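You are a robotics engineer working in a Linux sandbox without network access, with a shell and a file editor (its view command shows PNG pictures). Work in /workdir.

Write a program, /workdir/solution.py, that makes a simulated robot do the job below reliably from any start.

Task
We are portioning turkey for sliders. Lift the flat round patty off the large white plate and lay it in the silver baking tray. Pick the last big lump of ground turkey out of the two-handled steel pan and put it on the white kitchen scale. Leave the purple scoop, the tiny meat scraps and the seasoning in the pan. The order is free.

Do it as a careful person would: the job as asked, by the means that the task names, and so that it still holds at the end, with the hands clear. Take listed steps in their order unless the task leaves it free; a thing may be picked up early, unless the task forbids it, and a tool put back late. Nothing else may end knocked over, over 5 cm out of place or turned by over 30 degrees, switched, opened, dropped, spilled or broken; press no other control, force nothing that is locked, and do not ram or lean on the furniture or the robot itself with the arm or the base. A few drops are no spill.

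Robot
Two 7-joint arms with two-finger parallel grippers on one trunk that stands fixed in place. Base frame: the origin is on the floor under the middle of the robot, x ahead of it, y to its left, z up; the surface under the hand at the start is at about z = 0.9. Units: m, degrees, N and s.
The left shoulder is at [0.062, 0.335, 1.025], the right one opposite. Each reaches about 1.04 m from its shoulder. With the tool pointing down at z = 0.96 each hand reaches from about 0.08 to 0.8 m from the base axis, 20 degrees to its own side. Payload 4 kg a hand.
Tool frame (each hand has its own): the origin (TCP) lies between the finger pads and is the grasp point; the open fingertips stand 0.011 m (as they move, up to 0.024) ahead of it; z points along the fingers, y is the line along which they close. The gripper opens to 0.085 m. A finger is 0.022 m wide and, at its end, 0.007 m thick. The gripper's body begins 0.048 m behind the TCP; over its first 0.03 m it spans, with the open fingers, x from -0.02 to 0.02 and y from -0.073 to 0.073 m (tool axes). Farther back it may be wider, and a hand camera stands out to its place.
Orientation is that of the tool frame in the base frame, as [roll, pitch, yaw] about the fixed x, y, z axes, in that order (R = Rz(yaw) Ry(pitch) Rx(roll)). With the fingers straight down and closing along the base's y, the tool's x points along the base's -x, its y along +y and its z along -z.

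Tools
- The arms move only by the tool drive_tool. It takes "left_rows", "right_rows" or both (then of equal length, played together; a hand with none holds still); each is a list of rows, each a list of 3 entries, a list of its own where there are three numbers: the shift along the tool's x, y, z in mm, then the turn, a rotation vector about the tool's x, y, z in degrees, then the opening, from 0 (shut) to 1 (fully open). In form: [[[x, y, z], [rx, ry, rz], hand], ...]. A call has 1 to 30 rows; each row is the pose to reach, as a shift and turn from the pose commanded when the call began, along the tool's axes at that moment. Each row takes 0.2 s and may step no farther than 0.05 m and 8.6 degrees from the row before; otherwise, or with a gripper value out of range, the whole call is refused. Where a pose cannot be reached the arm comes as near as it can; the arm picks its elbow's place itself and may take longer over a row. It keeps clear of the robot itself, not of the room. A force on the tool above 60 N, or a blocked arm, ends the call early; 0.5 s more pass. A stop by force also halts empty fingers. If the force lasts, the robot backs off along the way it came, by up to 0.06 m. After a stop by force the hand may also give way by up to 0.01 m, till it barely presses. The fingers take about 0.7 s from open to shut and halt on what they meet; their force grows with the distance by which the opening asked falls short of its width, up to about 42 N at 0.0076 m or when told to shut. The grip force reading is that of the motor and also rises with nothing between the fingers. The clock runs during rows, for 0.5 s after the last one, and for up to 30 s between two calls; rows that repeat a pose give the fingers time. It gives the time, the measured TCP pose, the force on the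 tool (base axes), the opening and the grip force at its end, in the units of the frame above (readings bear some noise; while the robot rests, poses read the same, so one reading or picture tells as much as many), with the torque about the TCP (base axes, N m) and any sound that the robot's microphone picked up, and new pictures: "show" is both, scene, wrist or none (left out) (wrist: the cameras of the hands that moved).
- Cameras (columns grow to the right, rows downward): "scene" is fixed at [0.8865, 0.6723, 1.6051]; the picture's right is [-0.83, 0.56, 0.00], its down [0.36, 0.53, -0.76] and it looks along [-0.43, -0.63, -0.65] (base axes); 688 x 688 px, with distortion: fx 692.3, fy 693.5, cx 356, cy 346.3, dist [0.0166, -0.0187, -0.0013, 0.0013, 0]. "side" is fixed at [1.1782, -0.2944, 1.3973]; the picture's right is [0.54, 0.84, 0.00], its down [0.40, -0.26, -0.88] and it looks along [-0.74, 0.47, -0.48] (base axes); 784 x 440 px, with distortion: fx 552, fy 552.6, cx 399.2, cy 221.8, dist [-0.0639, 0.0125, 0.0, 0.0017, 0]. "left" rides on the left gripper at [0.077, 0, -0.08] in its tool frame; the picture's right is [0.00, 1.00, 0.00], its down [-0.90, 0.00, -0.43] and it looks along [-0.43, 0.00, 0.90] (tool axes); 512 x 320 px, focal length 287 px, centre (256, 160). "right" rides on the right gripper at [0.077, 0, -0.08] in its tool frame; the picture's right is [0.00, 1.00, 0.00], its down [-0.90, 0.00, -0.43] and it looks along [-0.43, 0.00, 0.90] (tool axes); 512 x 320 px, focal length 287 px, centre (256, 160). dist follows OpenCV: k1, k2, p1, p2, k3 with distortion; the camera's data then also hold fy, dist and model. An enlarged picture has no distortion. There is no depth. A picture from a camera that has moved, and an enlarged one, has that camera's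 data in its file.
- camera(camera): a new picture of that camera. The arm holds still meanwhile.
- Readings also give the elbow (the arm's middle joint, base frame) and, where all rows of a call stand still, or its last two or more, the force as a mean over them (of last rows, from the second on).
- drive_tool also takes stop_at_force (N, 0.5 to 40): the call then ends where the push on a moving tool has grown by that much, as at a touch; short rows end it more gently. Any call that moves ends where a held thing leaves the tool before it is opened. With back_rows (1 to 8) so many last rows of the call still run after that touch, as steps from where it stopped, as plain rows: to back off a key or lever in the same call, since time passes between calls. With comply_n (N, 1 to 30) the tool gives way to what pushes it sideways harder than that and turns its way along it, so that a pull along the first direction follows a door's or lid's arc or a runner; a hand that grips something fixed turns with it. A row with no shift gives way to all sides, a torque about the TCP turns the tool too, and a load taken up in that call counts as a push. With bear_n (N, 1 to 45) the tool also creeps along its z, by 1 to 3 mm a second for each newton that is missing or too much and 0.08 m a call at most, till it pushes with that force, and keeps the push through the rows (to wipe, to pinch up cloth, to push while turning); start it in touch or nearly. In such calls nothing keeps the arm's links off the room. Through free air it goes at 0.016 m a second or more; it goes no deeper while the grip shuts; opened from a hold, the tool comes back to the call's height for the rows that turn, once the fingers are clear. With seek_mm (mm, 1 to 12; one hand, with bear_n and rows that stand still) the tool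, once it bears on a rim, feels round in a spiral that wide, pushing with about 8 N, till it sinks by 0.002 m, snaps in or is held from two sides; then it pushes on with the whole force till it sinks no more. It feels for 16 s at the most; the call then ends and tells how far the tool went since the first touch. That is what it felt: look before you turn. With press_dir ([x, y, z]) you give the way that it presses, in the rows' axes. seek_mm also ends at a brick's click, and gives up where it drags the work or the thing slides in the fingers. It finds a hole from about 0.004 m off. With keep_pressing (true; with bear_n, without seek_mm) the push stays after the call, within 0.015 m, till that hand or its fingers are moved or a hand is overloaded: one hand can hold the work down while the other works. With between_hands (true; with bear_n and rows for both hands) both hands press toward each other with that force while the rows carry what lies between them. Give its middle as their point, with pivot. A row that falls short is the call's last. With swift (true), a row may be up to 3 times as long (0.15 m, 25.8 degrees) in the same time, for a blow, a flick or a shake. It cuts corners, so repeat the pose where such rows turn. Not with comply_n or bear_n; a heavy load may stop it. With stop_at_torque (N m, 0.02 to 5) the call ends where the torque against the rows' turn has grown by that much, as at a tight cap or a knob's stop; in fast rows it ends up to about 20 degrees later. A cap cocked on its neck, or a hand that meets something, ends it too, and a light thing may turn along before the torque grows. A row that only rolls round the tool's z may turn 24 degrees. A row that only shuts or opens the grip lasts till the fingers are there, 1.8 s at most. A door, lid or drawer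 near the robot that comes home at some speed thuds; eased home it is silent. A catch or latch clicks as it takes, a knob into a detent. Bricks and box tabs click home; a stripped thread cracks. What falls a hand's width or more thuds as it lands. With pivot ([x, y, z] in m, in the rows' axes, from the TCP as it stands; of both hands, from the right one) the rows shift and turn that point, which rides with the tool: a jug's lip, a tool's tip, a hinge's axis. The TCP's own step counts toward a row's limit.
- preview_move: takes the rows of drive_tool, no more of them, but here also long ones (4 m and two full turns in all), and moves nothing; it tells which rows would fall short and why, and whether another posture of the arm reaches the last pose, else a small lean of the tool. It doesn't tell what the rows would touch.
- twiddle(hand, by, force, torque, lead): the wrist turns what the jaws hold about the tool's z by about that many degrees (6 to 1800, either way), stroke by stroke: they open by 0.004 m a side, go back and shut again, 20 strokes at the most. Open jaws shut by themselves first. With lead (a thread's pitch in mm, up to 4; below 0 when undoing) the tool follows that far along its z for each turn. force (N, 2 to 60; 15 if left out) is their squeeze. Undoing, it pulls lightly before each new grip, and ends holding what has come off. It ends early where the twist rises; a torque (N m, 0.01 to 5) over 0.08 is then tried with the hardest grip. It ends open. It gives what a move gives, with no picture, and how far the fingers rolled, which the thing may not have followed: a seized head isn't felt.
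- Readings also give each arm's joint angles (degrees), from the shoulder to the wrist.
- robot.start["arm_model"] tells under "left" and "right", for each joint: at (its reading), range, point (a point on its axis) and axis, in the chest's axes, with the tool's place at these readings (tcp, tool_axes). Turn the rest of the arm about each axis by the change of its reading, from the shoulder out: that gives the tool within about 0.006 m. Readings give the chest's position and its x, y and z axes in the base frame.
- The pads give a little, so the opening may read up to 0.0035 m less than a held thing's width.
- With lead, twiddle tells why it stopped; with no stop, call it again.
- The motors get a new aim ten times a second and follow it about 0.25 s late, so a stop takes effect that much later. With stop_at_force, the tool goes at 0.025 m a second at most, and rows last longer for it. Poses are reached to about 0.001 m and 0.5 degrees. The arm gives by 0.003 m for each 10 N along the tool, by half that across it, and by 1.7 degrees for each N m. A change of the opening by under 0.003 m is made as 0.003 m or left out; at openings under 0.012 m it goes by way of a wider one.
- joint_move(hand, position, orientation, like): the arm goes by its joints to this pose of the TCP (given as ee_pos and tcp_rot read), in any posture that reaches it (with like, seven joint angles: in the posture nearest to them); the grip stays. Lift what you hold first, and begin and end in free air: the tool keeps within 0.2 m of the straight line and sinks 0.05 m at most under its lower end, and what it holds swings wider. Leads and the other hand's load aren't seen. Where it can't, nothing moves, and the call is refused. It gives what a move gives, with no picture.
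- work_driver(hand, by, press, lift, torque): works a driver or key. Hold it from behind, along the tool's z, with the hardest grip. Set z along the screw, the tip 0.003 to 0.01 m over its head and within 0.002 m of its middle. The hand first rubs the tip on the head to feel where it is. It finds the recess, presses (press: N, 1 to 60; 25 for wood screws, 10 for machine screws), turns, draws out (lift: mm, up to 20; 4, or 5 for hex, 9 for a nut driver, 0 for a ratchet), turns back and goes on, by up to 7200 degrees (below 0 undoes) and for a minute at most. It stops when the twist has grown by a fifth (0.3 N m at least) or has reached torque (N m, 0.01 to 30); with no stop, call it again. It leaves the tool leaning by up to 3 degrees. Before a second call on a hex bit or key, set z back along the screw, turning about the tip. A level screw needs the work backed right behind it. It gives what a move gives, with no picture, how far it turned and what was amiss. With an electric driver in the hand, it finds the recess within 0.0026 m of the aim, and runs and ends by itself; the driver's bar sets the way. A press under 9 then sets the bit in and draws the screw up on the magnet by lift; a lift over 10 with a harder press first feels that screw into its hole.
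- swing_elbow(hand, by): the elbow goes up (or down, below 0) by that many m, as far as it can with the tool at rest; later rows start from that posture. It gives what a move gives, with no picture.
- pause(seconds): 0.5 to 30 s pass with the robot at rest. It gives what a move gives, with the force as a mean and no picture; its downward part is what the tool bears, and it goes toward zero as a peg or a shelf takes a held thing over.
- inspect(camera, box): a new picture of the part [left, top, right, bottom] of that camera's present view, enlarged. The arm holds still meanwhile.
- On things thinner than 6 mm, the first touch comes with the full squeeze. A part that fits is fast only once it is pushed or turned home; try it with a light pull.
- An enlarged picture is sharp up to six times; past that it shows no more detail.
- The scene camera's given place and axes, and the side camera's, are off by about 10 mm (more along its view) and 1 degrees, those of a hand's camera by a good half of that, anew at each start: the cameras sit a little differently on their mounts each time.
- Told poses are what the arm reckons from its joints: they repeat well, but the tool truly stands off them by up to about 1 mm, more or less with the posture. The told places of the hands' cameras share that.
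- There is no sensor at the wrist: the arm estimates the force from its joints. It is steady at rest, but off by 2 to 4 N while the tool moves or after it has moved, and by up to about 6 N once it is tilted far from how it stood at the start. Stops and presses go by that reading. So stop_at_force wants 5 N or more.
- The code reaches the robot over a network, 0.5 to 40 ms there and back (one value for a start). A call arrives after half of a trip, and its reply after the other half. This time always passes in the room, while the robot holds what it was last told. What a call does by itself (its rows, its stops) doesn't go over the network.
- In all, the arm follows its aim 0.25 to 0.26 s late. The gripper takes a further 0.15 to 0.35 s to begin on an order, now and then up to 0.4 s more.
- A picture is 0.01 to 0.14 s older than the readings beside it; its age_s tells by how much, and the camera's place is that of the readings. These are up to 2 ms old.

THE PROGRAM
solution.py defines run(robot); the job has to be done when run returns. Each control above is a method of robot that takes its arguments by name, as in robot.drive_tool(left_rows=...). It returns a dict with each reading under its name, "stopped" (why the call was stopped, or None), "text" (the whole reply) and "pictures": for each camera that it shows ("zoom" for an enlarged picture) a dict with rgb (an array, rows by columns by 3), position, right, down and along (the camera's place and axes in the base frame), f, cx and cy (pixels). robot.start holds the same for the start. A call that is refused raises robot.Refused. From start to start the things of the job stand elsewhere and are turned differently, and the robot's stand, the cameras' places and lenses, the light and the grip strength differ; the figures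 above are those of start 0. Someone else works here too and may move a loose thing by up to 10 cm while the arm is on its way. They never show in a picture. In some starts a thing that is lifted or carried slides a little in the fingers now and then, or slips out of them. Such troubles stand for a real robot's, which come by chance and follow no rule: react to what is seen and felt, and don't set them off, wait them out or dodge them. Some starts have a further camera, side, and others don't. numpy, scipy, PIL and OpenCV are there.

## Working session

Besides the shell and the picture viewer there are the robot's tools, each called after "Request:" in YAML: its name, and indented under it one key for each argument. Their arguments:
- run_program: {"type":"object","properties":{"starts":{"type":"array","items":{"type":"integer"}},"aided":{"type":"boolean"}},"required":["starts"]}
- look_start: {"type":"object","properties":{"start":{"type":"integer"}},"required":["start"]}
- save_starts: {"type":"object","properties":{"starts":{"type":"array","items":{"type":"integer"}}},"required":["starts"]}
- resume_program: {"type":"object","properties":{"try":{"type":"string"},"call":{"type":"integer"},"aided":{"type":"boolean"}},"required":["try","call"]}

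Start 0 reads:
time_s: 0.0
left_ee_pos: [0.3365, 0.1683, 1.1716]
left_tcp_rot: [-180.0, 0.0, -180.0]
left_ft_force: [0.0, 0.0, 0.0]
left_moment: [0.0, 0.0, 0.0]
left_grip_width: 0.0851
left_grip_force: 0.0
left_joint angles: [21.6, 1.3, -8.7, 82.2, 0.2, 96.5, 149.7]
left_elbow: [0.0701, 0.3319, 1.4449]
right_ee_pos: [0.4259, -0.1748, 1.1458]
right_tcp_rot: [179.8, 0.0, 179.9]
right_ft_force: [0.0, 0.0, 0.0]
right_moment: [0.0, 0.0, 0.0]
right_grip_width: 0.0851
right_grip_force: 0.1
right_joint angles: [-1.2, 13.9, -32.5, 74.5, 7.3, 93.6, 149.8]
right_elbow: [0.1579, -0.3378, 1.4341]
chest position: [-0.0, -0.0001, 1.0248]
chest axes: [[1.0, -0.0002, 0.0], [0.0002, 1.0, 0.0], [0.0, 0.0, 1.0]]
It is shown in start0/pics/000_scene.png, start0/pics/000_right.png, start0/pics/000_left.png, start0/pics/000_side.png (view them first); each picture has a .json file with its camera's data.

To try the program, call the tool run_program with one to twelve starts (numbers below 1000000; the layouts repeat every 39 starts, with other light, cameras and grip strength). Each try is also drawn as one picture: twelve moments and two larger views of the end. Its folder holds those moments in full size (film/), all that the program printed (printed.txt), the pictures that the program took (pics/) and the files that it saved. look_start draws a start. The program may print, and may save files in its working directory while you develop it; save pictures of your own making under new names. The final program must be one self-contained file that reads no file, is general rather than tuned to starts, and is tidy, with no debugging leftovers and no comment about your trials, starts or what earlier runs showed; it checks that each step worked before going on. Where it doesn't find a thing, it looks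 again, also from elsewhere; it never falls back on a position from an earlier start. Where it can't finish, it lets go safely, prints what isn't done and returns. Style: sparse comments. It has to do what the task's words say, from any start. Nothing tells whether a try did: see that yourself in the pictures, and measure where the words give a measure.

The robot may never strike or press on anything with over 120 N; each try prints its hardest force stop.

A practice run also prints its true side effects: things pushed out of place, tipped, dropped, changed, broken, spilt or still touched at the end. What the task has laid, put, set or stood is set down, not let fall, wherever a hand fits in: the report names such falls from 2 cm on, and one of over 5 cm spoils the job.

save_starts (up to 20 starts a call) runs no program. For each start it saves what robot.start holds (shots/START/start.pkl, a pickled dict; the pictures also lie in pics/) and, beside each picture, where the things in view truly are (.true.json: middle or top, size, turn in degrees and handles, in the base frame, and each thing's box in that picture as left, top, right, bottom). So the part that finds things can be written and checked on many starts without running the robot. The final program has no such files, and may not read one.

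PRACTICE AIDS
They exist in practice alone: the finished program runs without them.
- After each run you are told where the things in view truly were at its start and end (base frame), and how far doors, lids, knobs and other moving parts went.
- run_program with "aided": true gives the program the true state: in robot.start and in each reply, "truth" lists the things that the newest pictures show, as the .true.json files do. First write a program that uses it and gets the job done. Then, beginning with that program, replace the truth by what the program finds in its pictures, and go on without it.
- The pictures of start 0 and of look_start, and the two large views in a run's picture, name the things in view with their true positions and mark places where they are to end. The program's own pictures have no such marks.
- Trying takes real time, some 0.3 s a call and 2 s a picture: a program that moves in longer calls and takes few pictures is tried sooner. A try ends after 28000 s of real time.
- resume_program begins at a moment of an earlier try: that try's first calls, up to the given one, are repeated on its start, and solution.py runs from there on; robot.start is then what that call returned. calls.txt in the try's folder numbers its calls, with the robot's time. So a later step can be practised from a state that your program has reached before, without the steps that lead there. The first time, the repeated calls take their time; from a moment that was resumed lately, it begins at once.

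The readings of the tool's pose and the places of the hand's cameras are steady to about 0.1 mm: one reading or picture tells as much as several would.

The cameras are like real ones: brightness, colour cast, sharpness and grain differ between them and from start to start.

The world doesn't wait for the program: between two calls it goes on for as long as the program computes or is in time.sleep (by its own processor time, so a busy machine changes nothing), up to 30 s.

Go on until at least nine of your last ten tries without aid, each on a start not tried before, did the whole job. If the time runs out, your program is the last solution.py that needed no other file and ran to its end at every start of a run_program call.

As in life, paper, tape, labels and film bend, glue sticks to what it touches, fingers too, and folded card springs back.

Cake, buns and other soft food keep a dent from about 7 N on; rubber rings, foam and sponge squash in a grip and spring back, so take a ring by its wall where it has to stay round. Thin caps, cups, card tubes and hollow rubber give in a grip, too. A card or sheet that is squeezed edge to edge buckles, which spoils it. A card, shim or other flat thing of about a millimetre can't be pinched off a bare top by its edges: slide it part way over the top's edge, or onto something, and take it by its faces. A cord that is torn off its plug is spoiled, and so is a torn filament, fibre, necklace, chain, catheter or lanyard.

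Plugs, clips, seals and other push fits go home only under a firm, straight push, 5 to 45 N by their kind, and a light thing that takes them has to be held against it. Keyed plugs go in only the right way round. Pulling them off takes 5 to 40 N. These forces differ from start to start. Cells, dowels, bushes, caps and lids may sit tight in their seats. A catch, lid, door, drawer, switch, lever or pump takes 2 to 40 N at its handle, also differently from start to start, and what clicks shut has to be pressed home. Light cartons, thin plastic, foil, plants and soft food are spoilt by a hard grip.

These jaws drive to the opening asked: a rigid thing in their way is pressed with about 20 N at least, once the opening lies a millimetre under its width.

```bash
cd /workdir; ls -laR . | head -50; cat start0/pics/*.json; nproc; python -V
```

```text
.:
total 16
drwxr-xr-x  4 agent agent 4096 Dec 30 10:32 .
drwxr-xr-x 22 root  root  4096 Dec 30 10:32 ..
drwxr-xr-x  2 agent agent 4096 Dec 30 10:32 pics
drwxr-xr-x  3 agent agent 4096 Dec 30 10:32 start0

./pics:
total 8
drwxr-xr-x 2 agent agent 4096 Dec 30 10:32 .
drwxr-xr-x 4 agent agent 4096 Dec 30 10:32 ..

./start0:
total 12
drwxr-xr-x 3 agent agent 4096 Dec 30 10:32 .
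drwxr-xr-x 4 agent agent 4096 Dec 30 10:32 ..
drwxr-xr-x 2 agent agent 4096 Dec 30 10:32 pics

./start0/pics:
total 1516
drwxr-xr-x 2 agent agent   4096 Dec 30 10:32 .
drwxr-xr-x 3 agent agent   4096 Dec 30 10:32 ..
-rw-r--r-- 1 agent agent    195 Jan  1  1970 000_left.json
-rw-r--r-- 1 agent agent 245355 Jan  1  1970 000_left.png
-rw-r--r-- 1 agent agent    195 Jan  1  1970 000_right.json
-rw-r--r-- 1 agent agent 202789 Jan  1  1970 000_right.png
-rw-r--r-- 1 agent agent    276 Jan  1  1970 000_scene.json
-rw-r--r-- 1 agent agent 598465 Jan  1  1970 000_scene.png
-rw-r--r-- 1 agent agent    272 Jan  1  1970 000_side.json
-rw-r--r-- 1 agent agent 472914 Jan  1  1970 000_side.png
{"position": [0.2593, 0.168, 1.2505], "right": [0.0014, 1.0, -0.0007], "down": [0.9028, -0.0009, 0.4301], "along": [0.4301, -0.0013, -0.9028], "f": 287.4, "cx": 256.0, "cy": 160.0, "age_s": 0.02}{"position": [0.3503, -0.1742, 1.2258], "right": [0.0039, 1.0, 0.002], "down": [0.9034, -0.0043, 0.4289], "along": [0.4289, 0.0001, -0.9034], "f": 287.4, "cx": 256.0, "cy": 160.0, "age_s": 0.035}{"position": [0.8865, 0.6723, 1.6051], "right": [-0.8274, 0.5616, 0.0], "down": [0.363, 0.5347, -0.7631], "along": [-0.4286, -0.6314, -0.6463], "f": 692.3, "cx": 356.0, "cy": 346.3, "fy": 693.5, "dist": [0.0166, -0.0187, -0.0013, 0.0013, 0], "model": "radial", "age_s": 0.022}{"position": [1.1782, -0.2944, 1.3973], "right": [0.5373, 0.8434, 0.0], "down": [0.4037, -0.2572, -0.878], "along": [-0.7405, 0.4717, -0.4787], "f": 552.0, "cx": 399.2, "cy": 221.8, "fy": 552.6, "dist": [-0.0639, 0.0125, 0.0, 0.0017, 0], "model": "radial", "age_s": 0.021}2
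Python 3.13.15
```

View /workdir/start0/pics/000_scene.png

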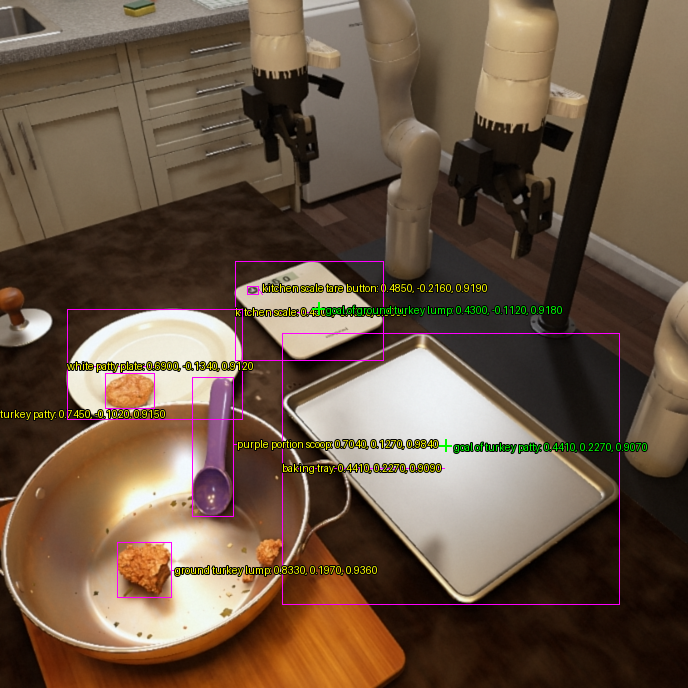

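View /workdir/start0/pics/000_right.png

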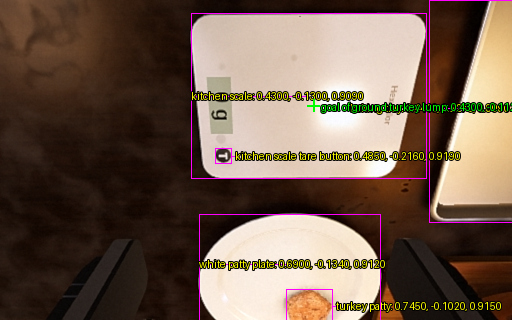

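View /workdir/start0/pics/000_left.png

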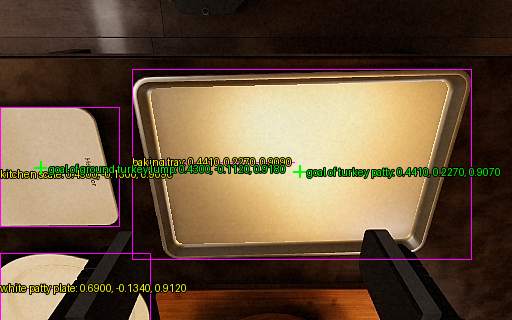

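View /workdir/start0/pics/000_side.png

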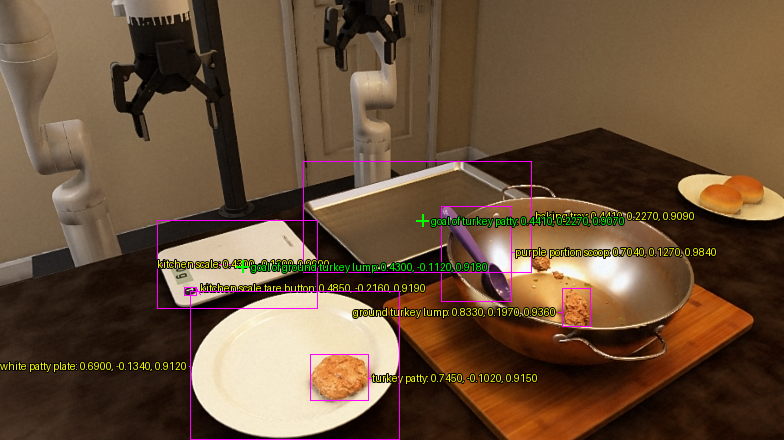

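Request:
save_starts:
  starts: [0,1,2,3,4,5,6,7,8,9,10,11,12,13,14,15,16,17,18,19]

```text
shots/0: start.pkl, pics/000_scene.true.json, pics/000_right.true.json, pics/000_left.true.json, pics/000_side.true.json
shots/1: start.pkl, pics/000_scene.true.json, pics/000_right.true.json, pics/000_left.true.json, pics/000_side.true.json
shots/2: start.pkl, pics/000_scene.true.json, pics/000_right.true.json, pics/000_left.true.json, pics/000_side.true.json
shots/3: start.pkl, pics/000_scene.true.json, pics/000_right.true.json, pics/000_left.true.json, pics/000_side.true.json
shots/4: start.pkl, pics/000_scene.true.json, pics/000_right.true.json, pics/000_left.true.json, pics/000_side.true.json
shots/5: start.pkl, pics/000_scene.true.json, pics/000_right.true.json, pics/000_left.true.json, pics/000_side.true.json
shots/6: start.pkl, pics/000_scene.true.json, pics/000_right.true.json, pics/000_left.true.json, pics/000_side.true.json
shots/7: start.pkl, pics/000_scene.true.json, pics/000_right.true.json, pics/000_left.true.json, pics/000_side.true.json
shots/8: start.pkl, pics/000_scene.true.json, pics/000_right.true.json, pics/000_left.true.json, pics/000_side.true.json
shots/9: start.pkl, pics/000_scene.true.json, pics/000_right.true.json, pics/000_left.true.json, pics/000_side.true.json
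shots/10: start.pkl, pics/000_scene.true.json, pics/000_right.true.json, pics/000_left.true.json, pics/000_side.true.json
shots/11: start.pkl, pics/000_scene.true.json, pics/000_right.true.json, pics/000_left.true.json, pics/000_side.true.json
shots/12: start.pkl, pics/000_scene.true.json, pics/000_right.true.json, pics/000_left.true.json, pics/000_side.true.json
shots/13: start.pkl, pics/000_scene.true.json, pics/000_right.true.json, pics/000_left.true.json, pics/000_side.true.json
shots/14: start.pkl, pics/000_scene.true.json, pics/000_right.true.json, pics/000_left.true.json, pics/000_side.true.json
shots/15: start.pkl, pics/000_scene.true.json, pics/000_right.true.json, pics/000_left.true.json, pics/000_side.true.json
shots/16: start.pkl, pics/000_scene.true.json, pics/000_right.true.json, pics/000_left.true.json, pics/000_side.true.json
shots/17: start.pkl, pics/000_scene.true.json, pics/000_right.true.json, pics/000_left.true.json, pics/000_side.true.json
shots/18: start.pkl, pics/000_scene.true.json, pics/000_right.true.json, pics/000_left.true.json, pics/000_side.true.json
shots/19: start.pkl, pics/000_scene.true.json, pics/000_right.true.json, pics/000_left.true.json, pics/000_side.true.json
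```

```bash
cd /workdir; ls -R shots | head -40; cat shots/0/pics/*.true.json; python -c "
import pickle
d=pickle.load(open('shots/0/start.pkl','rb'))
for k,v in d.items():
    if k=='pictures':
        for c,p in v.items(): print(c,{a:(b if a!='rgb' else b.shape) for a,b in p.items()})
    else: print(k,':',v)
"; pip list 2>/dev/null; free -g
```

```text
shots:
0
1
10
11
12
13
14
15
16
17
18
19
2
3
4
5
6
7
8
9

shots/0:
pics
start.pkl

shots/0/pics:
000_left.json
000_left.png
000_left.true.json
000_right.json
000_right.png
000_right.true.json
000_scene.json
000_scene.png
000_scene.true.json
000_side.json
000_side.png
000_side.true.json

{"time_s": 0.0, "things": [{"name": "turkey patty", "centre": [0.745, -0.102, 0.915], "corners": [[0.777, -0.092, 0.914], [0.737, -0.068, 0.916], [0.711, -0.106, 0.916], [0.754, -0.132, 0.909]], "top_z": 0.926}, {"name": "baking tray", "centre": [0.441, 0.227, 0.909], "size": [0.39, 0.27, 0.018], "yaw": -89.0, "tilt": 0, "foot_top_z": [0.9, 0.918], "box": [132, 69, 471, 259]}, {"name": "ground turkey lump", "centre": [0.833, 0.197, 0.936], "corners": [[0.855, 0.179, 0.931], [0.834, 0.227, 0.93], [0.809, 0.214, 0.954], [0.847, 0.169, 0.931]], "top_z": 0.958}, {"name": "kitchen scale pan", "top": [0.43, -0.112, 0.918], "size": [0.146, 0.14], "yaw": 0.0}, {"name": "kitchen scale tare button", "centre": [0.485, -0.216, 0.919], "handles": [[0.485, -0.216, 0.921]], "moves": "slides", "axis": [0.0, 0.0, -1.0], "now": -0.0, "shut_open": [0.0, 0.002]}, {"name": "kitchen scale", "centre": [0.43, -0.13, 0.909], "size": [0.17, 0.22, 0.018], "yaw": 0.0, "tilt": 0, "foot_top_z": [0.9, 0.918], "box": [0, 107, 119, 226]}, {"name": "white patty plate", "centre": [0.69, -0.134, 0.912], "size": [0.254, 0.254, 0.023], "yaw": -90.0, "tilt": 0, "foot_top_z":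 [0.9, 0.923], "box": [0, 253, 150, 320]}, {"name": "purple portion scoop", "centre": [0.704, 0.127, 0.984], "size": [0.164, 0.049, 0.026], "yaw": 45.0, "tilt": 54, "foot_top_z": [0.909, 1.059]}]}{"time_s": 0.0, "things": [{"name": "turkey patty", "centre": [0.745, -0.102, 0.915], "corners": [[0.777, -0.092, 0.914], [0.737, -0.068, 0.916], [0.711, -0.106, 0.916], [0.754, -0.132, 0.909]], "top_z": 0.926, "box": [286, 289, 332, 320]}, {"name": "baking tray", "centre": [0.441, 0.227, 0.909], "size": [0.39, 0.27, 0.018], "yaw": -89.0, "tilt": 0, "foot_top_z": [0.9, 0.918], "box": [429, 0, 512, 222]}, {"name": "ground turkey lump", "centre": [0.833, 0.197, 0.936], "corners": [[0.855, 0.179, 0.931], [0.834, 0.227, 0.93], [0.809, 0.214, 0.954], [0.847, 0.169, 0.931]], "top_z": 0.958}, {"name": "kitchen scale pan", "top": [0.43, -0.112, 0.918], "size": [0.146, 0.14], "yaw": 0.0}, {"name": "kitchen scale tare button", "centre": [0.485, -0.216, 0.919], "handles": [[0.485, -0.216, 0.921]], "moves": "slides", "axis": [0.0, 0.0, -1.0], "now": -0.0, "shut_open": [0.0, 0.002], "box": [215, 148, 231, 163]}, {"name": "kitchen scale", "centre": [0.43, -0.13, 0.909], "size": [0.17, 0.22, 0.018], "yaw": 0.0, "tilt": 0, "foot_top_z": [0.9, 0.918], "box": [191, 13, 426, 178]}, {"name": "white patty plate", "centre": [0.69, -0.134, 0.912], "size": [0.254, 0.254, 0.023], "yaw": -90.0, "tilt": 0, "foot_top_z": [0.9, 0.923], "box": [199, 214, 380, 320]}, {"name": "purple portion scoop", "centre": [0.704, 0.127, 0.984], "size": [0.164, 0.049, 0.026], "yaw": 45.0, "tilt": 54, "foot_top_z": [0.909, 1.059]}]}{"time_s": 0.0, "things": [{"name": "turkey patty", "centre": [0.745, -0.102, 0.915], "corners": [[0.777, -0.092, 0.914], [0.737, -0.068, 0.916], [0.711, -0.106, 0.916], [0.754, -0.132, 0.909]],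 "top_z": 0.926, "box": [105, 373, 154, 408]}, {"name": "baking tray", "centre": [0.441, 0.227, 0.909], "size": [0.39, 0.27, 0.018], "yaw": -89.0, "tilt": 0, "foot_top_z": [0.9, 0.918], "box": [282, 333, 619, 604]}, {"name": "ground turkey lump", "centre": [0.833, 0.197, 0.936], "corners": [[0.855, 0.179, 0.931], [0.834, 0.227, 0.93], [0.809, 0.214, 0.954], [0.847, 0.169, 0.931]], "top_z": 0.958, "box": [117, 542, 171, 597]}, {"name": "kitchen scale pan", "top": [0.43, -0.112, 0.918], "size": [0.146, 0.14], "yaw": 0.0}, {"name": "kitchen scale tare button", "centre": [0.485, -0.216, 0.919], "handles": [[0.485, -0.216, 0.921]], "moves": "slides", "axis": [0.0, 0.0, -1.0], "now": -0.0, "shut_open": [0.0, 0.002], "box": [247, 286, 258, 294]}, {"name": "kitchen scale", "centre": [0.43, -0.13, 0.909], "size": [0.17, 0.22, 0.018], "yaw": 0.0, "tilt": 0, "foot_top_z": [0.9, 0.918], "box": [235, 261, 383, 360]}, {"name": "white patty plate", "centre": [0.69, -0.134, 0.912], "size": [0.254, 0.254, 0.023], "yaw": -90.0, "tilt": 0, "foot_top_z": [0.9, 0.923], "box": [67, 309, 242, 419]}, {"name": "purple portion scoop", "centre": [0.704, 0.127, 0.984], "size": [0.164, 0.049, 0.026], "yaw": 45.0, "tilt": 54, "foot_top_z": [0.909, 1.059], "box": [192, 377, 233, 516]}]}{"time_s": 0.0, "things": [{"name": "turkey patty", "centre": [0.745, -0.102, 0.915], "corners": [[0.777, -0.092, 0.914], [0.737, -0.068, 0.916], [0.711, -0.106, 0.916], [0.754, -0.132, 0.909]], "top_z": 0.926, "box": [310, 354, 368, 400]}, {"name": "baking tray", "centre": [0.441, 0.227, 0.909], "size": [0.39, 0.27, 0.018], "yaw": -89.0, "tilt": 0, "foot_top_z": [0.9, 0.918], "box": [303, 161, 531, 272]}, {"name": "ground turkey lump", "centre": [0.833, 0.197, 0.936], "corners": [[0.855, 0.179, 0.931], [0.834, 0.227, 0.93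], [0.809, 0.214, 0.954], [0.847, 0.169, 0.931]], "top_z": 0.958, "box": [562, 288, 590, 326]}, {"name": "kitchen scale pan", "top": [0.43, -0.112, 0.918], "size": [0.146, 0.14], "yaw": 0.0}, {"name": "kitchen scale tare button", "centre": [0.485, -0.216, 0.919], "handles": [[0.485, -0.216, 0.921]], "moves": "slides", "axis": [0.0, 0.0, -1.0], "now": -0.0, "shut_open": [0.0, 0.002], "box": [184, 287, 196, 295]}, {"name": "kitchen scale", "centre": [0.43, -0.13, 0.909], "size": [0.17, 0.22, 0.018], "yaw": 0.0, "tilt": 0, "foot_top_z": [0.9, 0.918], "box": [157, 220, 317, 308]}, {"name": "white patty plate", "centre": [0.69, -0.134, 0.912], "size": [0.254, 0.254, 0.023], "yaw": -90.0, "tilt": 0, "foot_top_z": [0.9, 0.923], "box": [190, 291, 399, 439]}, {"name": "purple portion scoop", "centre": [0.704, 0.127, 0.984], "size": [0.164, 0.049, 0.026], "yaw": 45.0, "tilt": 54, "foot_top_z": [0.909, 1.059], "box": [441, 206, 511, 301]}]}stopped : None
text : time_s: 0.0
left_ee_pos: [0.3365, 0.1683, 1.1716]
left_tcp_rot: [-180.0, 0.0, -180.0]
left_ft_force: [0.0, 0.0, 0.0]
left_moment: [0.0, 0.0, 0.0]
left_grip_width: 0.0851
left_grip_force: 0.0
left_joint angles: [21.6, 1.3, -8.7, 82.2, 0.2, 96.5, 149.7]
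left_elbow: [0.0701, 0.3319, 1.4449]
right_ee_pos: [0.4259, -0.1748, 1.1458]
right_tcp_rot: [179.8, 0.0, 179.9]
right_ft_force: [0.0, 0.0, 0.0]
right_moment: [0.0, 0.0, 0.0]
right_grip_width: 0.0851
right_grip_force: 0.1
right_joint angles: [-1.2, 13.9, -32.5, 74.5, 7.3, 93.6, 149.8]
right_elbow: [0.1579, -0.3378, 1.4341]
chest position: [-0.0, -0.0001, 1.0248]
chest axes: [[1.0, -0.0002, 0.0], [0.0002, 1.0, 0.0], [0.0, 0.0, 1.0]]
time_s : 0.0
left_ee_pos : [0.3365, 0.1683, 1.1716]
left_tcp_rot : [-180.0, 0.0, -180.0]
left_ft_force : [0.0, 0.0, 0.0]
left_moment : [0.0, 0.0, 0.0]
left_grip_width : 0.0851
left_grip_force : 0.0
left_joint angles : [21.6, 1.3, -8.7, 82.2, 0.2, 96.5, 149.7]
left_elbow : [0.0701, 0.3319, 1.4449]
right_ee_pos : [0.4259, -0.1748, 1.1458]
right_tcp_rot : [179.8, 0.0, 179.9]
right_ft_force : [0.0, 0.0, 0.0]
right_moment : [0.0, 0.0, 0.0]
right_grip_width : 0.0851
right_grip_force : 0.1
right_joint angles : [-1.2, 13.9, -32.5, 74.5, 7.3, 93.6, 149.8]
right_elbow : [0.1579, -0.3378, 1.4341]
chest position : [-0.0, -0.0001, 1.0248]
chest axes : [[1.0, -0.0002, 0.0], [0.0002, 1.0, 0.0], [0.0, 0.0, 1.0]]
scene {'position': array([0.8865, 0.6723, 1.6051]), 'right': array([-0.8274,  0.5616,  0.    ]), 'down': array([ 0.363 ,  0.5347, -0.7631]), 'along': array([-0.4286, -0.6314, -0.6463]), 'f': 692.3, 'cx': 356.0, 'cy': 346.3, 'fy': 693.5, 'dist': array([ 0.0166, -0.0187, -0.0013,  0.0013,  0.    ]), 'model': 'radial', 'age_s': 0.022, 'rgb': (688, 688, 3)}
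right {'position': array([ 0.3503, -0.1742,  1.2258]), 'right': array([0.0039, 1.    , 0.002 ]), 'down': array([ 0.9034, -0.0043,  0.4289]), 'along': array([ 4.289e-01,  1.000e-04, -9.034e-01]), 'f': 287.4, 'cx': 256.0, 'cy': 160.0, 'age_s': 0.035, 'rgb': (320, 512, 3)}
left {'position': array([0.2593, 0.168 , 1.2505]), 'right': array([ 1.4e-03,  1.0e+00, -7.0e-04]), 'down': array([ 9.028e-01, -9.000e-04,  4.301e-01]), 'along': array([ 0.4301, -0.0013, -0.9028]), 'f': 287.4, 'cx': 256.0, 'cy': 160.0, 'age_s': 0.02, 'rgb': (320, 512, 3)}
side {'position': array([ 1.1782, -0.2944,  1.3973]), 'right': array([0.5373, 0.8434, 0.    ]), 'down': array([ 0.4037, -0.2572, -0.878 ]), 'along': array([-0.7405,  0.4717, -0.4787]), 'f': 552.0, 'cx': 399.2, 'cy': 221.8, 'fy': 552.6, 'dist': array([-0.0639,  0.0125,  0.    ,  0.0017,  0.    ]), 'model': 'radial', 'age_s': 0.021, 'rgb': (440, 784, 3)}
arm_model : {'left': {'at': [21.6, 1.32, -8.74, 82.17, 0.21, 96.51, 149.7], 'range': [[-175.0, 175.0], [-126.0, 126.0], [-175.0, 175.0], [2.0, 145.0], [-175.0, 175.0], [-117.0, 117.0], [-175.0, 175.0]], 'point': [[0.06, 0.33, -0.1284], [0.062, 0.335, 0.0], [0.0688, 0.3391, 0.2103], [0.0701, 0.3319, 0.4207], [0.2456, 0.2218, 0.4444], [0.3364, 0.1686, 0.4564], [0.3364, 0.1684, 0.289]], 'axis': [[0.0, 0.0, -1.0], [0.3682, 0.9297, 0.0], [0.0214, -0.0085, 0.9997], [0.5051, 0.863, -0.0035], [0.8577, -0.5015, 0.1136], [0.5048, 0.8633, 0.0002], [0.0002, 0.0001, -1.0]], 'slides': [False, False, False, False, False, False, False], 'tcp': [0.3364, 0.1684, 0.1469], 'tool_axes': [[-1.0, 0.0003, -0.0002], [0.0003, 1.0, 0.0001], [0.0002, 0.0001, -1.0]]}, 'right': {'at': [-1.19, 13.92, -32.48, 74.46, 7.27, 93.65, 149.82], 'range': [[-175.0, 175.0], [-126.0, 126.0], [-175.0, 175.0], [2.0, 145.0], [-175.0, 175.0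], [-117.0, 117.0], [-175.0, 175.0]], 'point': [[0.06, -0.33, -0.1284], [0.0599, -0.3354, 0.0], [0.1103, -0.3428, 0.2042], [0.1577, -0.3384, 0.4092], [0.3346, -0.2288, 0.4235], [0.426, -0.1758, 0.4303], [0.4258, -0.1751, 0.2629]], 'axis': [[0.0, 0.0, 1.0], [0.0208, 0.9998, 0.0], [-0.2404, 0.005, -0.9707], [-0.5036, 0.8543, 0.1291], [-0.8639, -0.4995, -0.0645], [-0.5007, 0.8656, 0.0029], [0.0007, -0.003, 1.0]], 'slides': [False, False, False, False, False, False, False], 'tcp': [0.4257, -0.1747, 0.1208], 'tool_axes': [[-1.0, 0.0022, 0.0007], [0.0023, 1.0, 0.003], [-0.0007, 0.003, -1.0]]}}
               total        used        free      shared  buff/cache   available
Mem:               3           0           3           0           0           3
Swap:              0           0           0
```

Request:
save_starts:
  starts: [20,21,22,23,24,25,26,27,28,29,30,31,32,33,34,35,36,37,38]

```text
shots/20: start.pkl, pics/000_scene.true.json, pics/000_right.true.json, pics/000_left.true.json, pics/000_side.true.json
shots/21: start.pkl, pics/000_scene.true.json, pics/000_right.true.json, pics/000_left.true.json, pics/000_side.true.json
shots/22: start.pkl, pics/000_scene.true.json, pics/000_right.true.json, pics/000_left.true.json, pics/000_side.true.json
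shots/23: start.pkl, pics/000_scene.true.json, pics/000_right.true.json, pics/000_left.true.json, pics/000_side.true.json
shots/24: start.pkl, pics/000_scene.true.json, pics/000_right.true.json, pics/000_left.true.json, pics/000_side.true.json
shots/25: start.pkl, pics/000_scene.true.json, pics/000_right.true.json, pics/000_left.true.json, pics/000_side.true.json
shots/26: start.pkl, pics/000_scene.true.json, pics/000_right.true.json, pics/000_left.true.json, pics/000_side.true.json
shots/27: start.pkl, pics/000_scene.true.json, pics/000_right.true.json, pics/000_left.true.json, pics/000_side.true.json
shots/28: start.pkl, pics/000_scene.true.json, pics/000_right.true.json, pics/000_left.true.json, pics/000_side.true.json
shots/29: start.pkl, pics/000_scene.true.json, pics/000_right.true.json, pics/000_left.true.json, pics/000_side.true.json
shots/30: start.pkl, pics/000_scene.true.json, pics/000_right.true.json, pics/000_left.true.json, pics/000_side.true.json
shots/31: start.pkl, pics/000_scene.true.json, pics/000_right.true.json, pics/000_left.true.json, pics/000_side.true.json
shots/32: start.pkl, pics/000_scene.true.json, pics/000_right.true.json, pics/000_left.true.json, pics/000_side.true.json
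shots/33: start.pkl, pics/000_scene.true.json, pics/000_right.true.json, pics/000_left.true.json, pics/000_side.true.json
shots/34: start.pkl, pics/000_scene.true.json, pics/000_right.true.json, pics/000_left.true.json, pics/000_side.true.json
shots/35: start.pkl, pics/000_scene.true.json, pics/000_right.true.json, pics/000_left.true.json, pics/000_side.true.json
shots/36: start.pkl, pics/000_scene.true.json, pics/000_right.true.json, pics/000_left.true.json, pics/000_side.true.json
shots/37: start.pkl, pics/000_scene.true.json, pics/000_right.true.json, pics/000_left.true.json, pics/000_side.true.json
shots/38: start.pkl, pics/000_scene.true.json, pics/000_right.true.json, pics/000_left.true.json, pics/000_side.true.json
```

```bash
cd /workdir; cat > tab.py <<'E'
import json,glob,pickle,os
for s in sorted(int(x) for x in os.listdir('shots')):
    T={}
    for f in glob.glob(f'shots/{s}/pics/*.true.json'):
        for t in json.load(open(f))['things']: T[t['name']]=t
    d=pickle.load(open(f'shots/{s}/start.pkl','rb'))
    def c(n):
        t=T.get(n)
        if not t: return None
        return (t.get('centre') or t.get('top')), t.get('yaw') if 'yaw' in t else t.get('top_z')
    print(s,'pat',c('turkey patty'),'pl',c('white patty plate'),'lump',c('ground turkey lump'),'scoop',c('purple portion scoop'),'tray',c('baking tray'),'sc',c('kitchen scale'), list(d['pictures']), set(T)-{'turkey patty','white patty plate','ground turkey lump','purple portion scoop','baking tray','kitchen scale','kitchen scale pan','kitchen scale tare button'})
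    print('    ',d['left_ee_pos'],d['left_tcp_rot'],d['right_ee_pos'],d['right_tcp_rot'],d['pictures']['scene']['position'],d['pictures']['scene']['along'],d['chest position'], T['baking tray']['size'], T['white patty plate']['size'], T['kitchen scale']['size'])
E
python tab.py
```

```text
0 pat ([0.745, -0.102, 0.915], 0.926) pl ([0.69, -0.134, 0.912], -90.0) lump ([0.833, 0.197, 0.936], 0.958) scoop ([0.704, 0.127, 0.984], 45.0) tray ([0.441, 0.227, 0.909], -89.0) sc ([0.43, -0.13, 0.909], 0.0) ['scene', 'right', 'left', 'side'] set()
     [0.3365, 0.1683, 1.1716] [-180.0, 0.0, -180.0] [0.4259, -0.1748, 1.1458] [179.8, 0.0, 179.9] [0.8865 0.6723 1.6051] [-0.4286 -0.6314 -0.6463] [-0.0, -0.0001, 1.0248] [0.39, 0.27, 0.018] [0.254, 0.254, 0.023] [0.17, 0.22, 0.018]
1 pat ([0.695, -0.152, 0.915], 0.926) pl ([0.64, -0.184, 0.912], -90.0) lump ([0.783, 0.147, 0.936], 0.958) scoop ([0.654, 0.077, 0.984], 45.0) tray ([0.356, 0.298, 0.909], 85.0) sc ([0.38, -0.18, 0.909], 0.0) ['scene', 'right', 'left', 'side'] {'ground turkey scrap'}
     [0.35, 0.1389, 1.1663] [-179.9, 0.1, 180.0] [0.3646, -0.0888, 1.147] [179.8, 0.0, -180.0] [ 0.7601 -0.4363  1.7122] [-0.3361  0.5426 -0.7698] [0.0001, -0.0002, 1.0249] [0.39, 0.27, 0.018] [0.254, 0.254, 0.023] [0.17, 0.22, 0.018]
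2 pat ([0.695, -0.102, 0.915], 0.926) pl ([0.64, -0.134, 0.912], -90.0) lump ([0.783, 0.197, 0.936], 0.958) scoop ([0.654, 0.127, 0.984], 45.0) tray ([0.4, 0.311, 0.909], -94.0) sc ([0.38, -0.13, 0.909], 0.0) ['scene', 'right', 'left', 'side'] set()
     [0.3175, 0.2027, 1.2379] [180.0, 0.0, -179.9] [0.367, -0.0803, 1.2071] [-180.0, 0.0, -180.0] [0.6709 0.8286 1.628 ] [-0.2108 -0.7219 -0.6591] [-0.0001, 0.0002, 1.0249] [0.39, 0.27, 0.018] [0.254, 0.254, 0.023] [0.17, 0.22, 0.018]
3 pat ([0.695, -0.102, 0.915], 0.926) pl ([0.64, -0.134, 0.912], -90.0) lump ([0.783, 0.197, 0.936], 0.958) scoop ([0.654, 0.127, 0.984], 45.0) tray ([0.4, 0.348, 0.909], 95.0) sc ([0.38, -0.13, 0.909], 0.0) ['scene', 'right', 'left', 'side'] {'ground turkey scrap'}
     [0.3303, 0.1791, 1.1927] [-179.9, 0.1, 179.9] [0.3623, -0.1019, 1.2049] [180.0, 0.0, 180.0] [ 0.9469 -0.4415  1.5074] [-0.5416  0.6042 -0.5845] [0.0, -0.0, 1.0248] [0.39, 0.27, 0.018] [0.254, 0.254, 0.023] [0.17, 0.22, 0.018]
4 pat ([0.695, -0.152, 0.915], 0.926) pl ([0.64, -0.184, 0.912], -90.0) lump ([0.783, 0.147, 0.936], 0.958) scoop ([0.654, 0.077, 0.984], 45.0) tray ([0.348, 0.174, 0.909], 93.0) sc ([0.38, -0.18, 0.909], 0.0) ['scene', 'right', 'left', 'side'] {'bamboo chopping board', 'steel mixing pan', 'ground turkey scrap', 'parsley leaf'}
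     [0.4306, 0.1616, 1.1234] [-179.9, 0.1, 179.9] [0.4317, -0.1577, 1.1231] [180.0, 0.0, 180.0] [ 1.0667 -0.3448  1.496 ] [-0.6618  0.4719 -0.5826] [0.0001, 0.0001, 1.0249] [0.39, 0.27, 0.018] [0.254, 0.254, 0.023] [0.17, 0.22, 0.018]
5 pat ([0.745, -0.102, 0.915], 0.926) pl ([0.69, -0.133, 0.912], -90.0) lump ([0.833, 0.198, 0.936], 0.958) scoop ([0.704, 0.127, 0.984], 45.0) tray ([0.396, 0.237, 0.909], -87.0) sc ([0.43, -0.13, 0.909], 0.0) ['scene', 'right', 'left', 'side'] {'ground turkey scrap', 'steel mixing pan', 'parsley leaf'}
     [0.4039, 0.2195, 1.1233] [-180.0, 0.0, 180.0] [0.3675, -0.0783, 1.1902] [180.0, 0.0, 179.9] [ 0.8118 -0.4199  1.6686] [-0.3342  0.5686 -0.7516] [-0.0, 0.0, 1.0247] [0.39, 0.27, 0.018] [0.254, 0.254, 0.023] [0.17, 0.22, 0.018]
6 pat ([0.695, -0.152, 0.915], 0.926) pl ([0.64, -0.184, 0.912], -90.0) lump ([0.783, 0.147, 0.936], 0.958) scoop ([0.654, 0.077, 0.984], 45.0) tray ([0.388, 0.24, 0.909], -95.0) sc ([0.38, -0.18, 0.909], 0.0) ['scene', 'right', 'left', 'side'] {'bamboo chopping board', 'steel mixing pan', 'ground turkey scrap', 'parsley leaf'}
     [0.4097, 0.2072, 1.15] [179.9, -0.1, 179.9] [0.3617, -0.1038, 1.1851] [179.9, 0.2, 179.9] [0.6942 0.7355 1.6467] [-0.2492 -0.6979 -0.6715] [0.0, -0.0, 1.0249] [0.39, 0.27, 0.018] [0.254, 0.254, 0.023] [0.17, 0.22, 0.018]
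7 pat ([0.745, -0.202, 0.915], 0.926) pl ([0.69, -0.234, 0.912], -90.0) lump ([0.833, 0.097, 0.936], 0.958) scoop ([0.704, 0.027, 0.984], 45.0) tray ([0.425, 0.189, 0.909], -76.0) sc ([0.43, -0.23, 0.909], 0.0) ['scene', 'right', 'left', 'side'] {'ground turkey scrap'}
     [0.3408, 0.159, 1.1792] [-180.0, 0.0, 180.0] [0.3495, -0.1401, 1.1557] [-179.9, 0.1, -179.8] [ 0.8449 -0.6327  1.5387] [-0.3693  0.7033 -0.6074] [-0.0001, -0.0001, 1.0248] [0.39, 0.27, 0.018] [0.254, 0.254, 0.023] [0.17, 0.22, 0.018]
8 pat ([0.695, -0.102, 0.915], 0.926) pl ([0.64, -0.134, 0.912], -90.0) lump ([0.783, 0.197, 0.936], 0.958) scoop ([0.654, 0.127, 0.984], 45.0) tray ([0.38, 0.247, 0.909], -103.0) sc ([0.38, -0.13, 0.909], 0.0) ['scene', 'right', 'left', 'side'] set()
     [0.3143, 0.2058, 1.2241] [-180.0, 0.0, 179.9] [0.3625, -0.0998, 1.1804] [180.0, 0.0, 180.0] [ 0.7856 -0.2578  1.7958] [-0.3494  0.3864 -0.8536] [-0.0002, 0.0001, 1.025] [0.39, 0.27, 0.018] [0.254, 0.254, 0.023] [0.17, 0.22, 0.018]
9 pat ([0.645, -0.152, 0.915], 0.926) pl ([0.59, -0.183, 0.912], -90.0) lump ([0.733, 0.148, 0.936], 0.958) scoop ([0.604, 0.077, 0.984], 45.0) tray ([0.327, 0.197, 0.909], 86.0) sc ([0.33, -0.18, 0.909], 0.0) ['scene', 'right', 'left', 'side'] {'onion bit', 'ground turkey scrap', 'steel mixing pan', 'parsley leaf'}
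     [0.3455, 0.1485, 1.1769] [-180.0, 0.0, 180.0] [0.3591, -0.1146, 1.1471] [179.9, 0.1, -180.0] [1.0042 0.248  1.6795] [-0.631  -0.2191 -0.7442] [0.0, 0.0, 1.0247] [0.39, 0.27, 0.018] [0.254, 0.254, 0.023] [0.17, 0.22, 0.018]
10 pat ([0.745, -0.152, 0.915], 0.926) pl ([0.69, -0.184, 0.912], -90.0) lump ([0.833, 0.147, 0.936], 0.958) scoop ([0.704, 0.077, 0.984], 45.0) tray ([0.425, 0.174, 0.909], -96.0) sc ([0.43, -0.18, 0.909], 0.0) ['scene', 'right', 'left', 'side'] {'ground turkey scrap'}
     [0.3518, 0.1327, 1.1889] [180.0, 0.0, 180.0] [0.3526, -0.132, 1.1906] [-180.0, 0.0, 179.9] [ 0.9515 -0.5021  1.5318] [-0.4781  0.6213 -0.6208] [-0.0001, -0.0, 1.0248] [0.39, 0.27, 0.018] [0.254, 0.254, 0.023] [0.17, 0.22, 0.018]
11 pat ([0.695, -0.102, 0.915], 0.926) pl ([0.64, -0.134, 0.912], -90.0) lump ([0.783, 0.197, 0.936], 0.958) scoop ([0.654, 0.127, 0.984], 45.0) tray ([0.376, 0.305, 0.909], 83.0) sc ([0.38, -0.13, 0.909], 0.0) ['scene', 'right', 'left', 'side'] {'bamboo chopping board', 'steel mixing pan', 'ground turkey scrap', 'parsley leaf'}
     [0.4071, 0.214, 1.1229] [180.0, 0.0, 180.0] [0.3575, -0.1172, 1.1547] [180.0, 0.0, -180.0] [0.9073 0.5311 1.7588] [-0.4906 -0.4179 -0.7646] [-0.0001, -0.0001, 1.0247] [0.39, 0.27, 0.018] [0.254, 0.254, 0.023] [0.17, 0.22, 0.018]
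12 pat ([0.695, -0.202, 0.915], 0.926) pl ([0.64, -0.234, 0.912], -90.0) lump ([0.783, 0.097, 0.936], 0.958) scoop ([0.654, 0.027, 0.984], 45.0) tray ([0.395, 0.165, 0.909], 90.0) sc ([0.38, -0.23, 0.909], 0.0) ['scene', 'right', 'left', 'side'] {'ground turkey scrap'}
     [0.3531, 0.1284, 1.1965] [180.0, 0.1, 180.0] [0.3339, -0.1731, 1.1906] [180.0, 0.0, -180.0] [ 0.8516 -0.4004  1.7035] [-0.4172  0.462  -0.7826] [-0.0, -0.0001, 1.0247] [0.39, 0.27, 0.018] [0.254, 0.254, 0.023] [0.17, 0.22, 0.018]
13 pat ([0.645, -0.102, 0.915], 0.926) pl ([0.59, -0.134, 0.912], -90.0) lump ([0.733, 0.197, 0.936], 0.958) scoop ([0.604, 0.127, 0.984], 45.0) tray ([0.339, 0.235, 0.909], -95.0) sc ([0.33, -0.13, 0.909], 0.0) ['scene', 'right', 'left', 'side'] {'onion bit', 'steel mixing pan', 'ground turkey scrap', 'parsley leaf'}
     [0.3282, 0.1837, 1.1973] [179.9, 0.0, -180.0] [0.448, -0.1033, 1.1232] [180.0, 0.0, -180.0] [1.0133 0.2843 1.6739] [-0.6404 -0.2094 -0.7389] [-0.0, -0.0, 1.0245] [0.39, 0.27, 0.018] [0.254, 0.254, 0.023] [0.17, 0.22, 0.018]
14 pat ([0.695, -0.152, 0.915], 0.926) pl ([0.64, -0.184, 0.912], -90.0) lump ([0.783, 0.147, 0.936], 0.958) scoop ([0.654, 0.077, 0.984], 45.0) tray ([0.363, 0.229, 0.909], -83.0) sc ([0.38, -0.18, 0.909], 0.0) ['scene', 'right', 'left', 'side'] {'bamboo chopping board', 'steel mixing pan', 'ground turkey scrap', 'parsley leaf'}
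     [0.4212, 0.1841, 1.1229] [180.0, 0.0, 179.9] [0.3447, -0.1513, 1.1981] [180.0, 0.1, 180.0] [ 0.7839 -0.5376  1.5906] [-0.3611  0.6505 -0.6681] [0.0002, -0.0, 1.0248] [0.39, 0.27, 0.018] [0.254, 0.254, 0.023] [0.17, 0.22, 0.018]
15 pat ([0.745, -0.202, 0.915], 0.926) pl ([0.69, -0.234, 0.912], -90.0) lump ([0.833, 0.097, 0.936], 0.958) scoop ([0.704, 0.027, 0.984], 45.0) tray ([0.441, 0.148, 0.909], -93.0) sc ([0.43, -0.23, 0.909], 0.0) ['scene', 'right', 'left', 'side'] set()
     [0.3555, 0.1229, 1.2134] [-180.0, 0.0, 180.0] [0.3398, -0.1609, 1.1799] [179.9, 0.0, 179.9] [0.6766 0.5752 1.7245] [-0.1789 -0.6151 -0.7679] [0.0002, -0.0, 1.0248] [0.39, 0.27, 0.018] [0.254, 0.254, 0.023] [0.17, 0.22, 0.018]
16 pat ([0.695, -0.152, 0.915], 0.926) pl ([0.64, -0.184, 0.912], -90.0) lump ([0.783, 0.147, 0.936], 0.958) scoop ([0.654, 0.077, 0.984], 45.0) tray ([0.397, 0.195, 0.909], 95.0) sc ([0.38, -0.18, 0.909], 0.0) ['scene', 'right', 'left', 'side'] {'ground turkey scrap'}
     [0.3499, 0.1389, 1.1681] [180.0, 0.0, 180.0] [0.3576, -0.1185, 1.1805] [180.0, 0.0, 180.0] [0.8383 0.5934 1.6625] [-0.4295 -0.5783 -0.6936] [0.0001, -0.0, 1.0247] [0.39, 0.27, 0.018] [0.254, 0.254, 0.023] [0.17, 0.22, 0.018]
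17 pat ([0.645, -0.202, 0.915], 0.926) pl ([0.59, -0.234, 0.912], -90.0) lump ([0.733, 0.097, 0.936], 0.958) scoop ([0.604, 0.027, 0.984], 45.0) tray ([0.312, 0.169, 0.909], 99.0) sc ([0.33, -0.23, 0.909], 0.0) ['scene', 'right', 'left', 'side'] {'bamboo chopping board', 'steel mixing pan', 'ground turkey scrap', 'parsley leaf'}
     [0.3579, 0.1149, 1.1925] [179.9, 0.1, 180.0] [0.3996, -0.2284, 1.1488] [-179.9, 0.0, 179.8] [1.1982 0.5069 1.9052] [-0.6228 -0.3656 -0.6917] [-0.0, 0.0001, 1.0246] [0.39, 0.27, 0.018] [0.254, 0.254, 0.023] [0.17, 0.22, 0.018]
18 pat ([0.695, -0.102, 0.915], 0.926) pl ([0.64, -0.133, 0.912], -90.0) lump ([0.783, 0.198, 0.936], 0.958) scoop ([0.654, 0.127, 0.984], 45.0) tray ([0.392, 0.242, 0.909], 92.0) sc ([0.38, -0.13, 0.909], 0.0) ['scene', 'right', 'left', 'side'] {'ground turkey scrap', 'steel mixing pan', 'parsley leaf'}
     [0.3813, 0.2573, 1.1822] [180.0, 0.1, 180.0] [0.3673, -0.0804, 1.159] [180.0, 0.0, 180.0] [0.8551 0.7335 1.5404] [-0.4501 -0.6855 -0.5723] [0.0001, -0.0, 1.0248] [0.39, 0.27, 0.018] [0.254, 0.254, 0.023] [0.17, 0.22, 0.018]
19 pat ([0.695, -0.102, 0.915], 0.926) pl ([0.64, -0.134, 0.912], -90.0) lump ([0.783, 0.197, 0.936], 0.958) scoop ([0.654, 0.127, 0.984], 45.0) tray ([0.339, 0.293, 0.909], 91.0) sc ([0.38, -0.13, 0.909], 0.0) ['scene', 'right', 'left', 'side'] {'bamboo chopping board', 'steel mixing pan', 'ground turkey scrap', 'parsley leaf'}
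     [0.4092, 0.2097, 1.1237] [-179.9, 0.1, 180.0] [0.3596, -0.111, 1.1582] [180.0, 0.0, 179.9] [1.2226 0.844  1.7297] [-0.6235 -0.5493 -0.5563] [0.0001, 0.0001, 1.0249] [0.39, 0.27, 0.018] [0.254, 0.254, 0.023] [0.17, 0.22, 0.018]
20 pat ([0.645, -0.152, 0.915], 0.926) pl ([0.59, -0.184, 0.912], -90.0) lump ([0.733, 0.147, 0.936], 0.958) scoop ([0.604, 0.077, 0.984], 45.0) tray ([0.301, 0.16, 0.909], -94.0) sc ([0.33, -0.18, 0.909], 0.0) ['scene', 'right', 'left', 'side'] {'ground turkey scrap', 'steel mixing pan', 'parsley leaf'}
     [0.3567, 0.12, 1.2035] [-180.0, 0.0, -180.0] [0.3507, -0.1371, 1.1575] [-180.0, 0.0, 179.9] [0.7366 0.6601 1.5882] [-0.3748 -0.6815 -0.6286] [0.0, -0.0001, 1.0248] [0.39, 0.27, 0.018] [0.254, 0.254, 0.023] [0.17, 0.22, 0.018]
21 pat ([0.745, -0.152, 0.915], 0.926) pl None lump ([0.833, 0.147, 0.936], 0.958) scoop ([0.704, 0.077, 0.984], 45.0) tray ([0.461, 0.167, 0.909], -91.0) sc ([0.43, -0.18, 0.909], 0.0) ['scene', 'right', 'left', 'side'] {'ground turkey scrap', 'steel mixing pan', 'parsley leaf'}Traceback (most recent call last):
  File "/workdir/tab.py", line 12, in <module>
    print('    ',d['left_ee_pos'],d['left_tcp_rot'],d['right_ee_pos'],d['right_tcp_rot'],d['pictures']['scene']['position'],d['pictures']['scene']['along'],d['chest position'], T['baking tray']['size'], T['white patty plate']['size'], T['kitchen scale']['size'])
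                                                                                                                                                                                                           ~^^^^^^^^^^^^^^^^^^^^^
KeyError: 'white patty plate'
```

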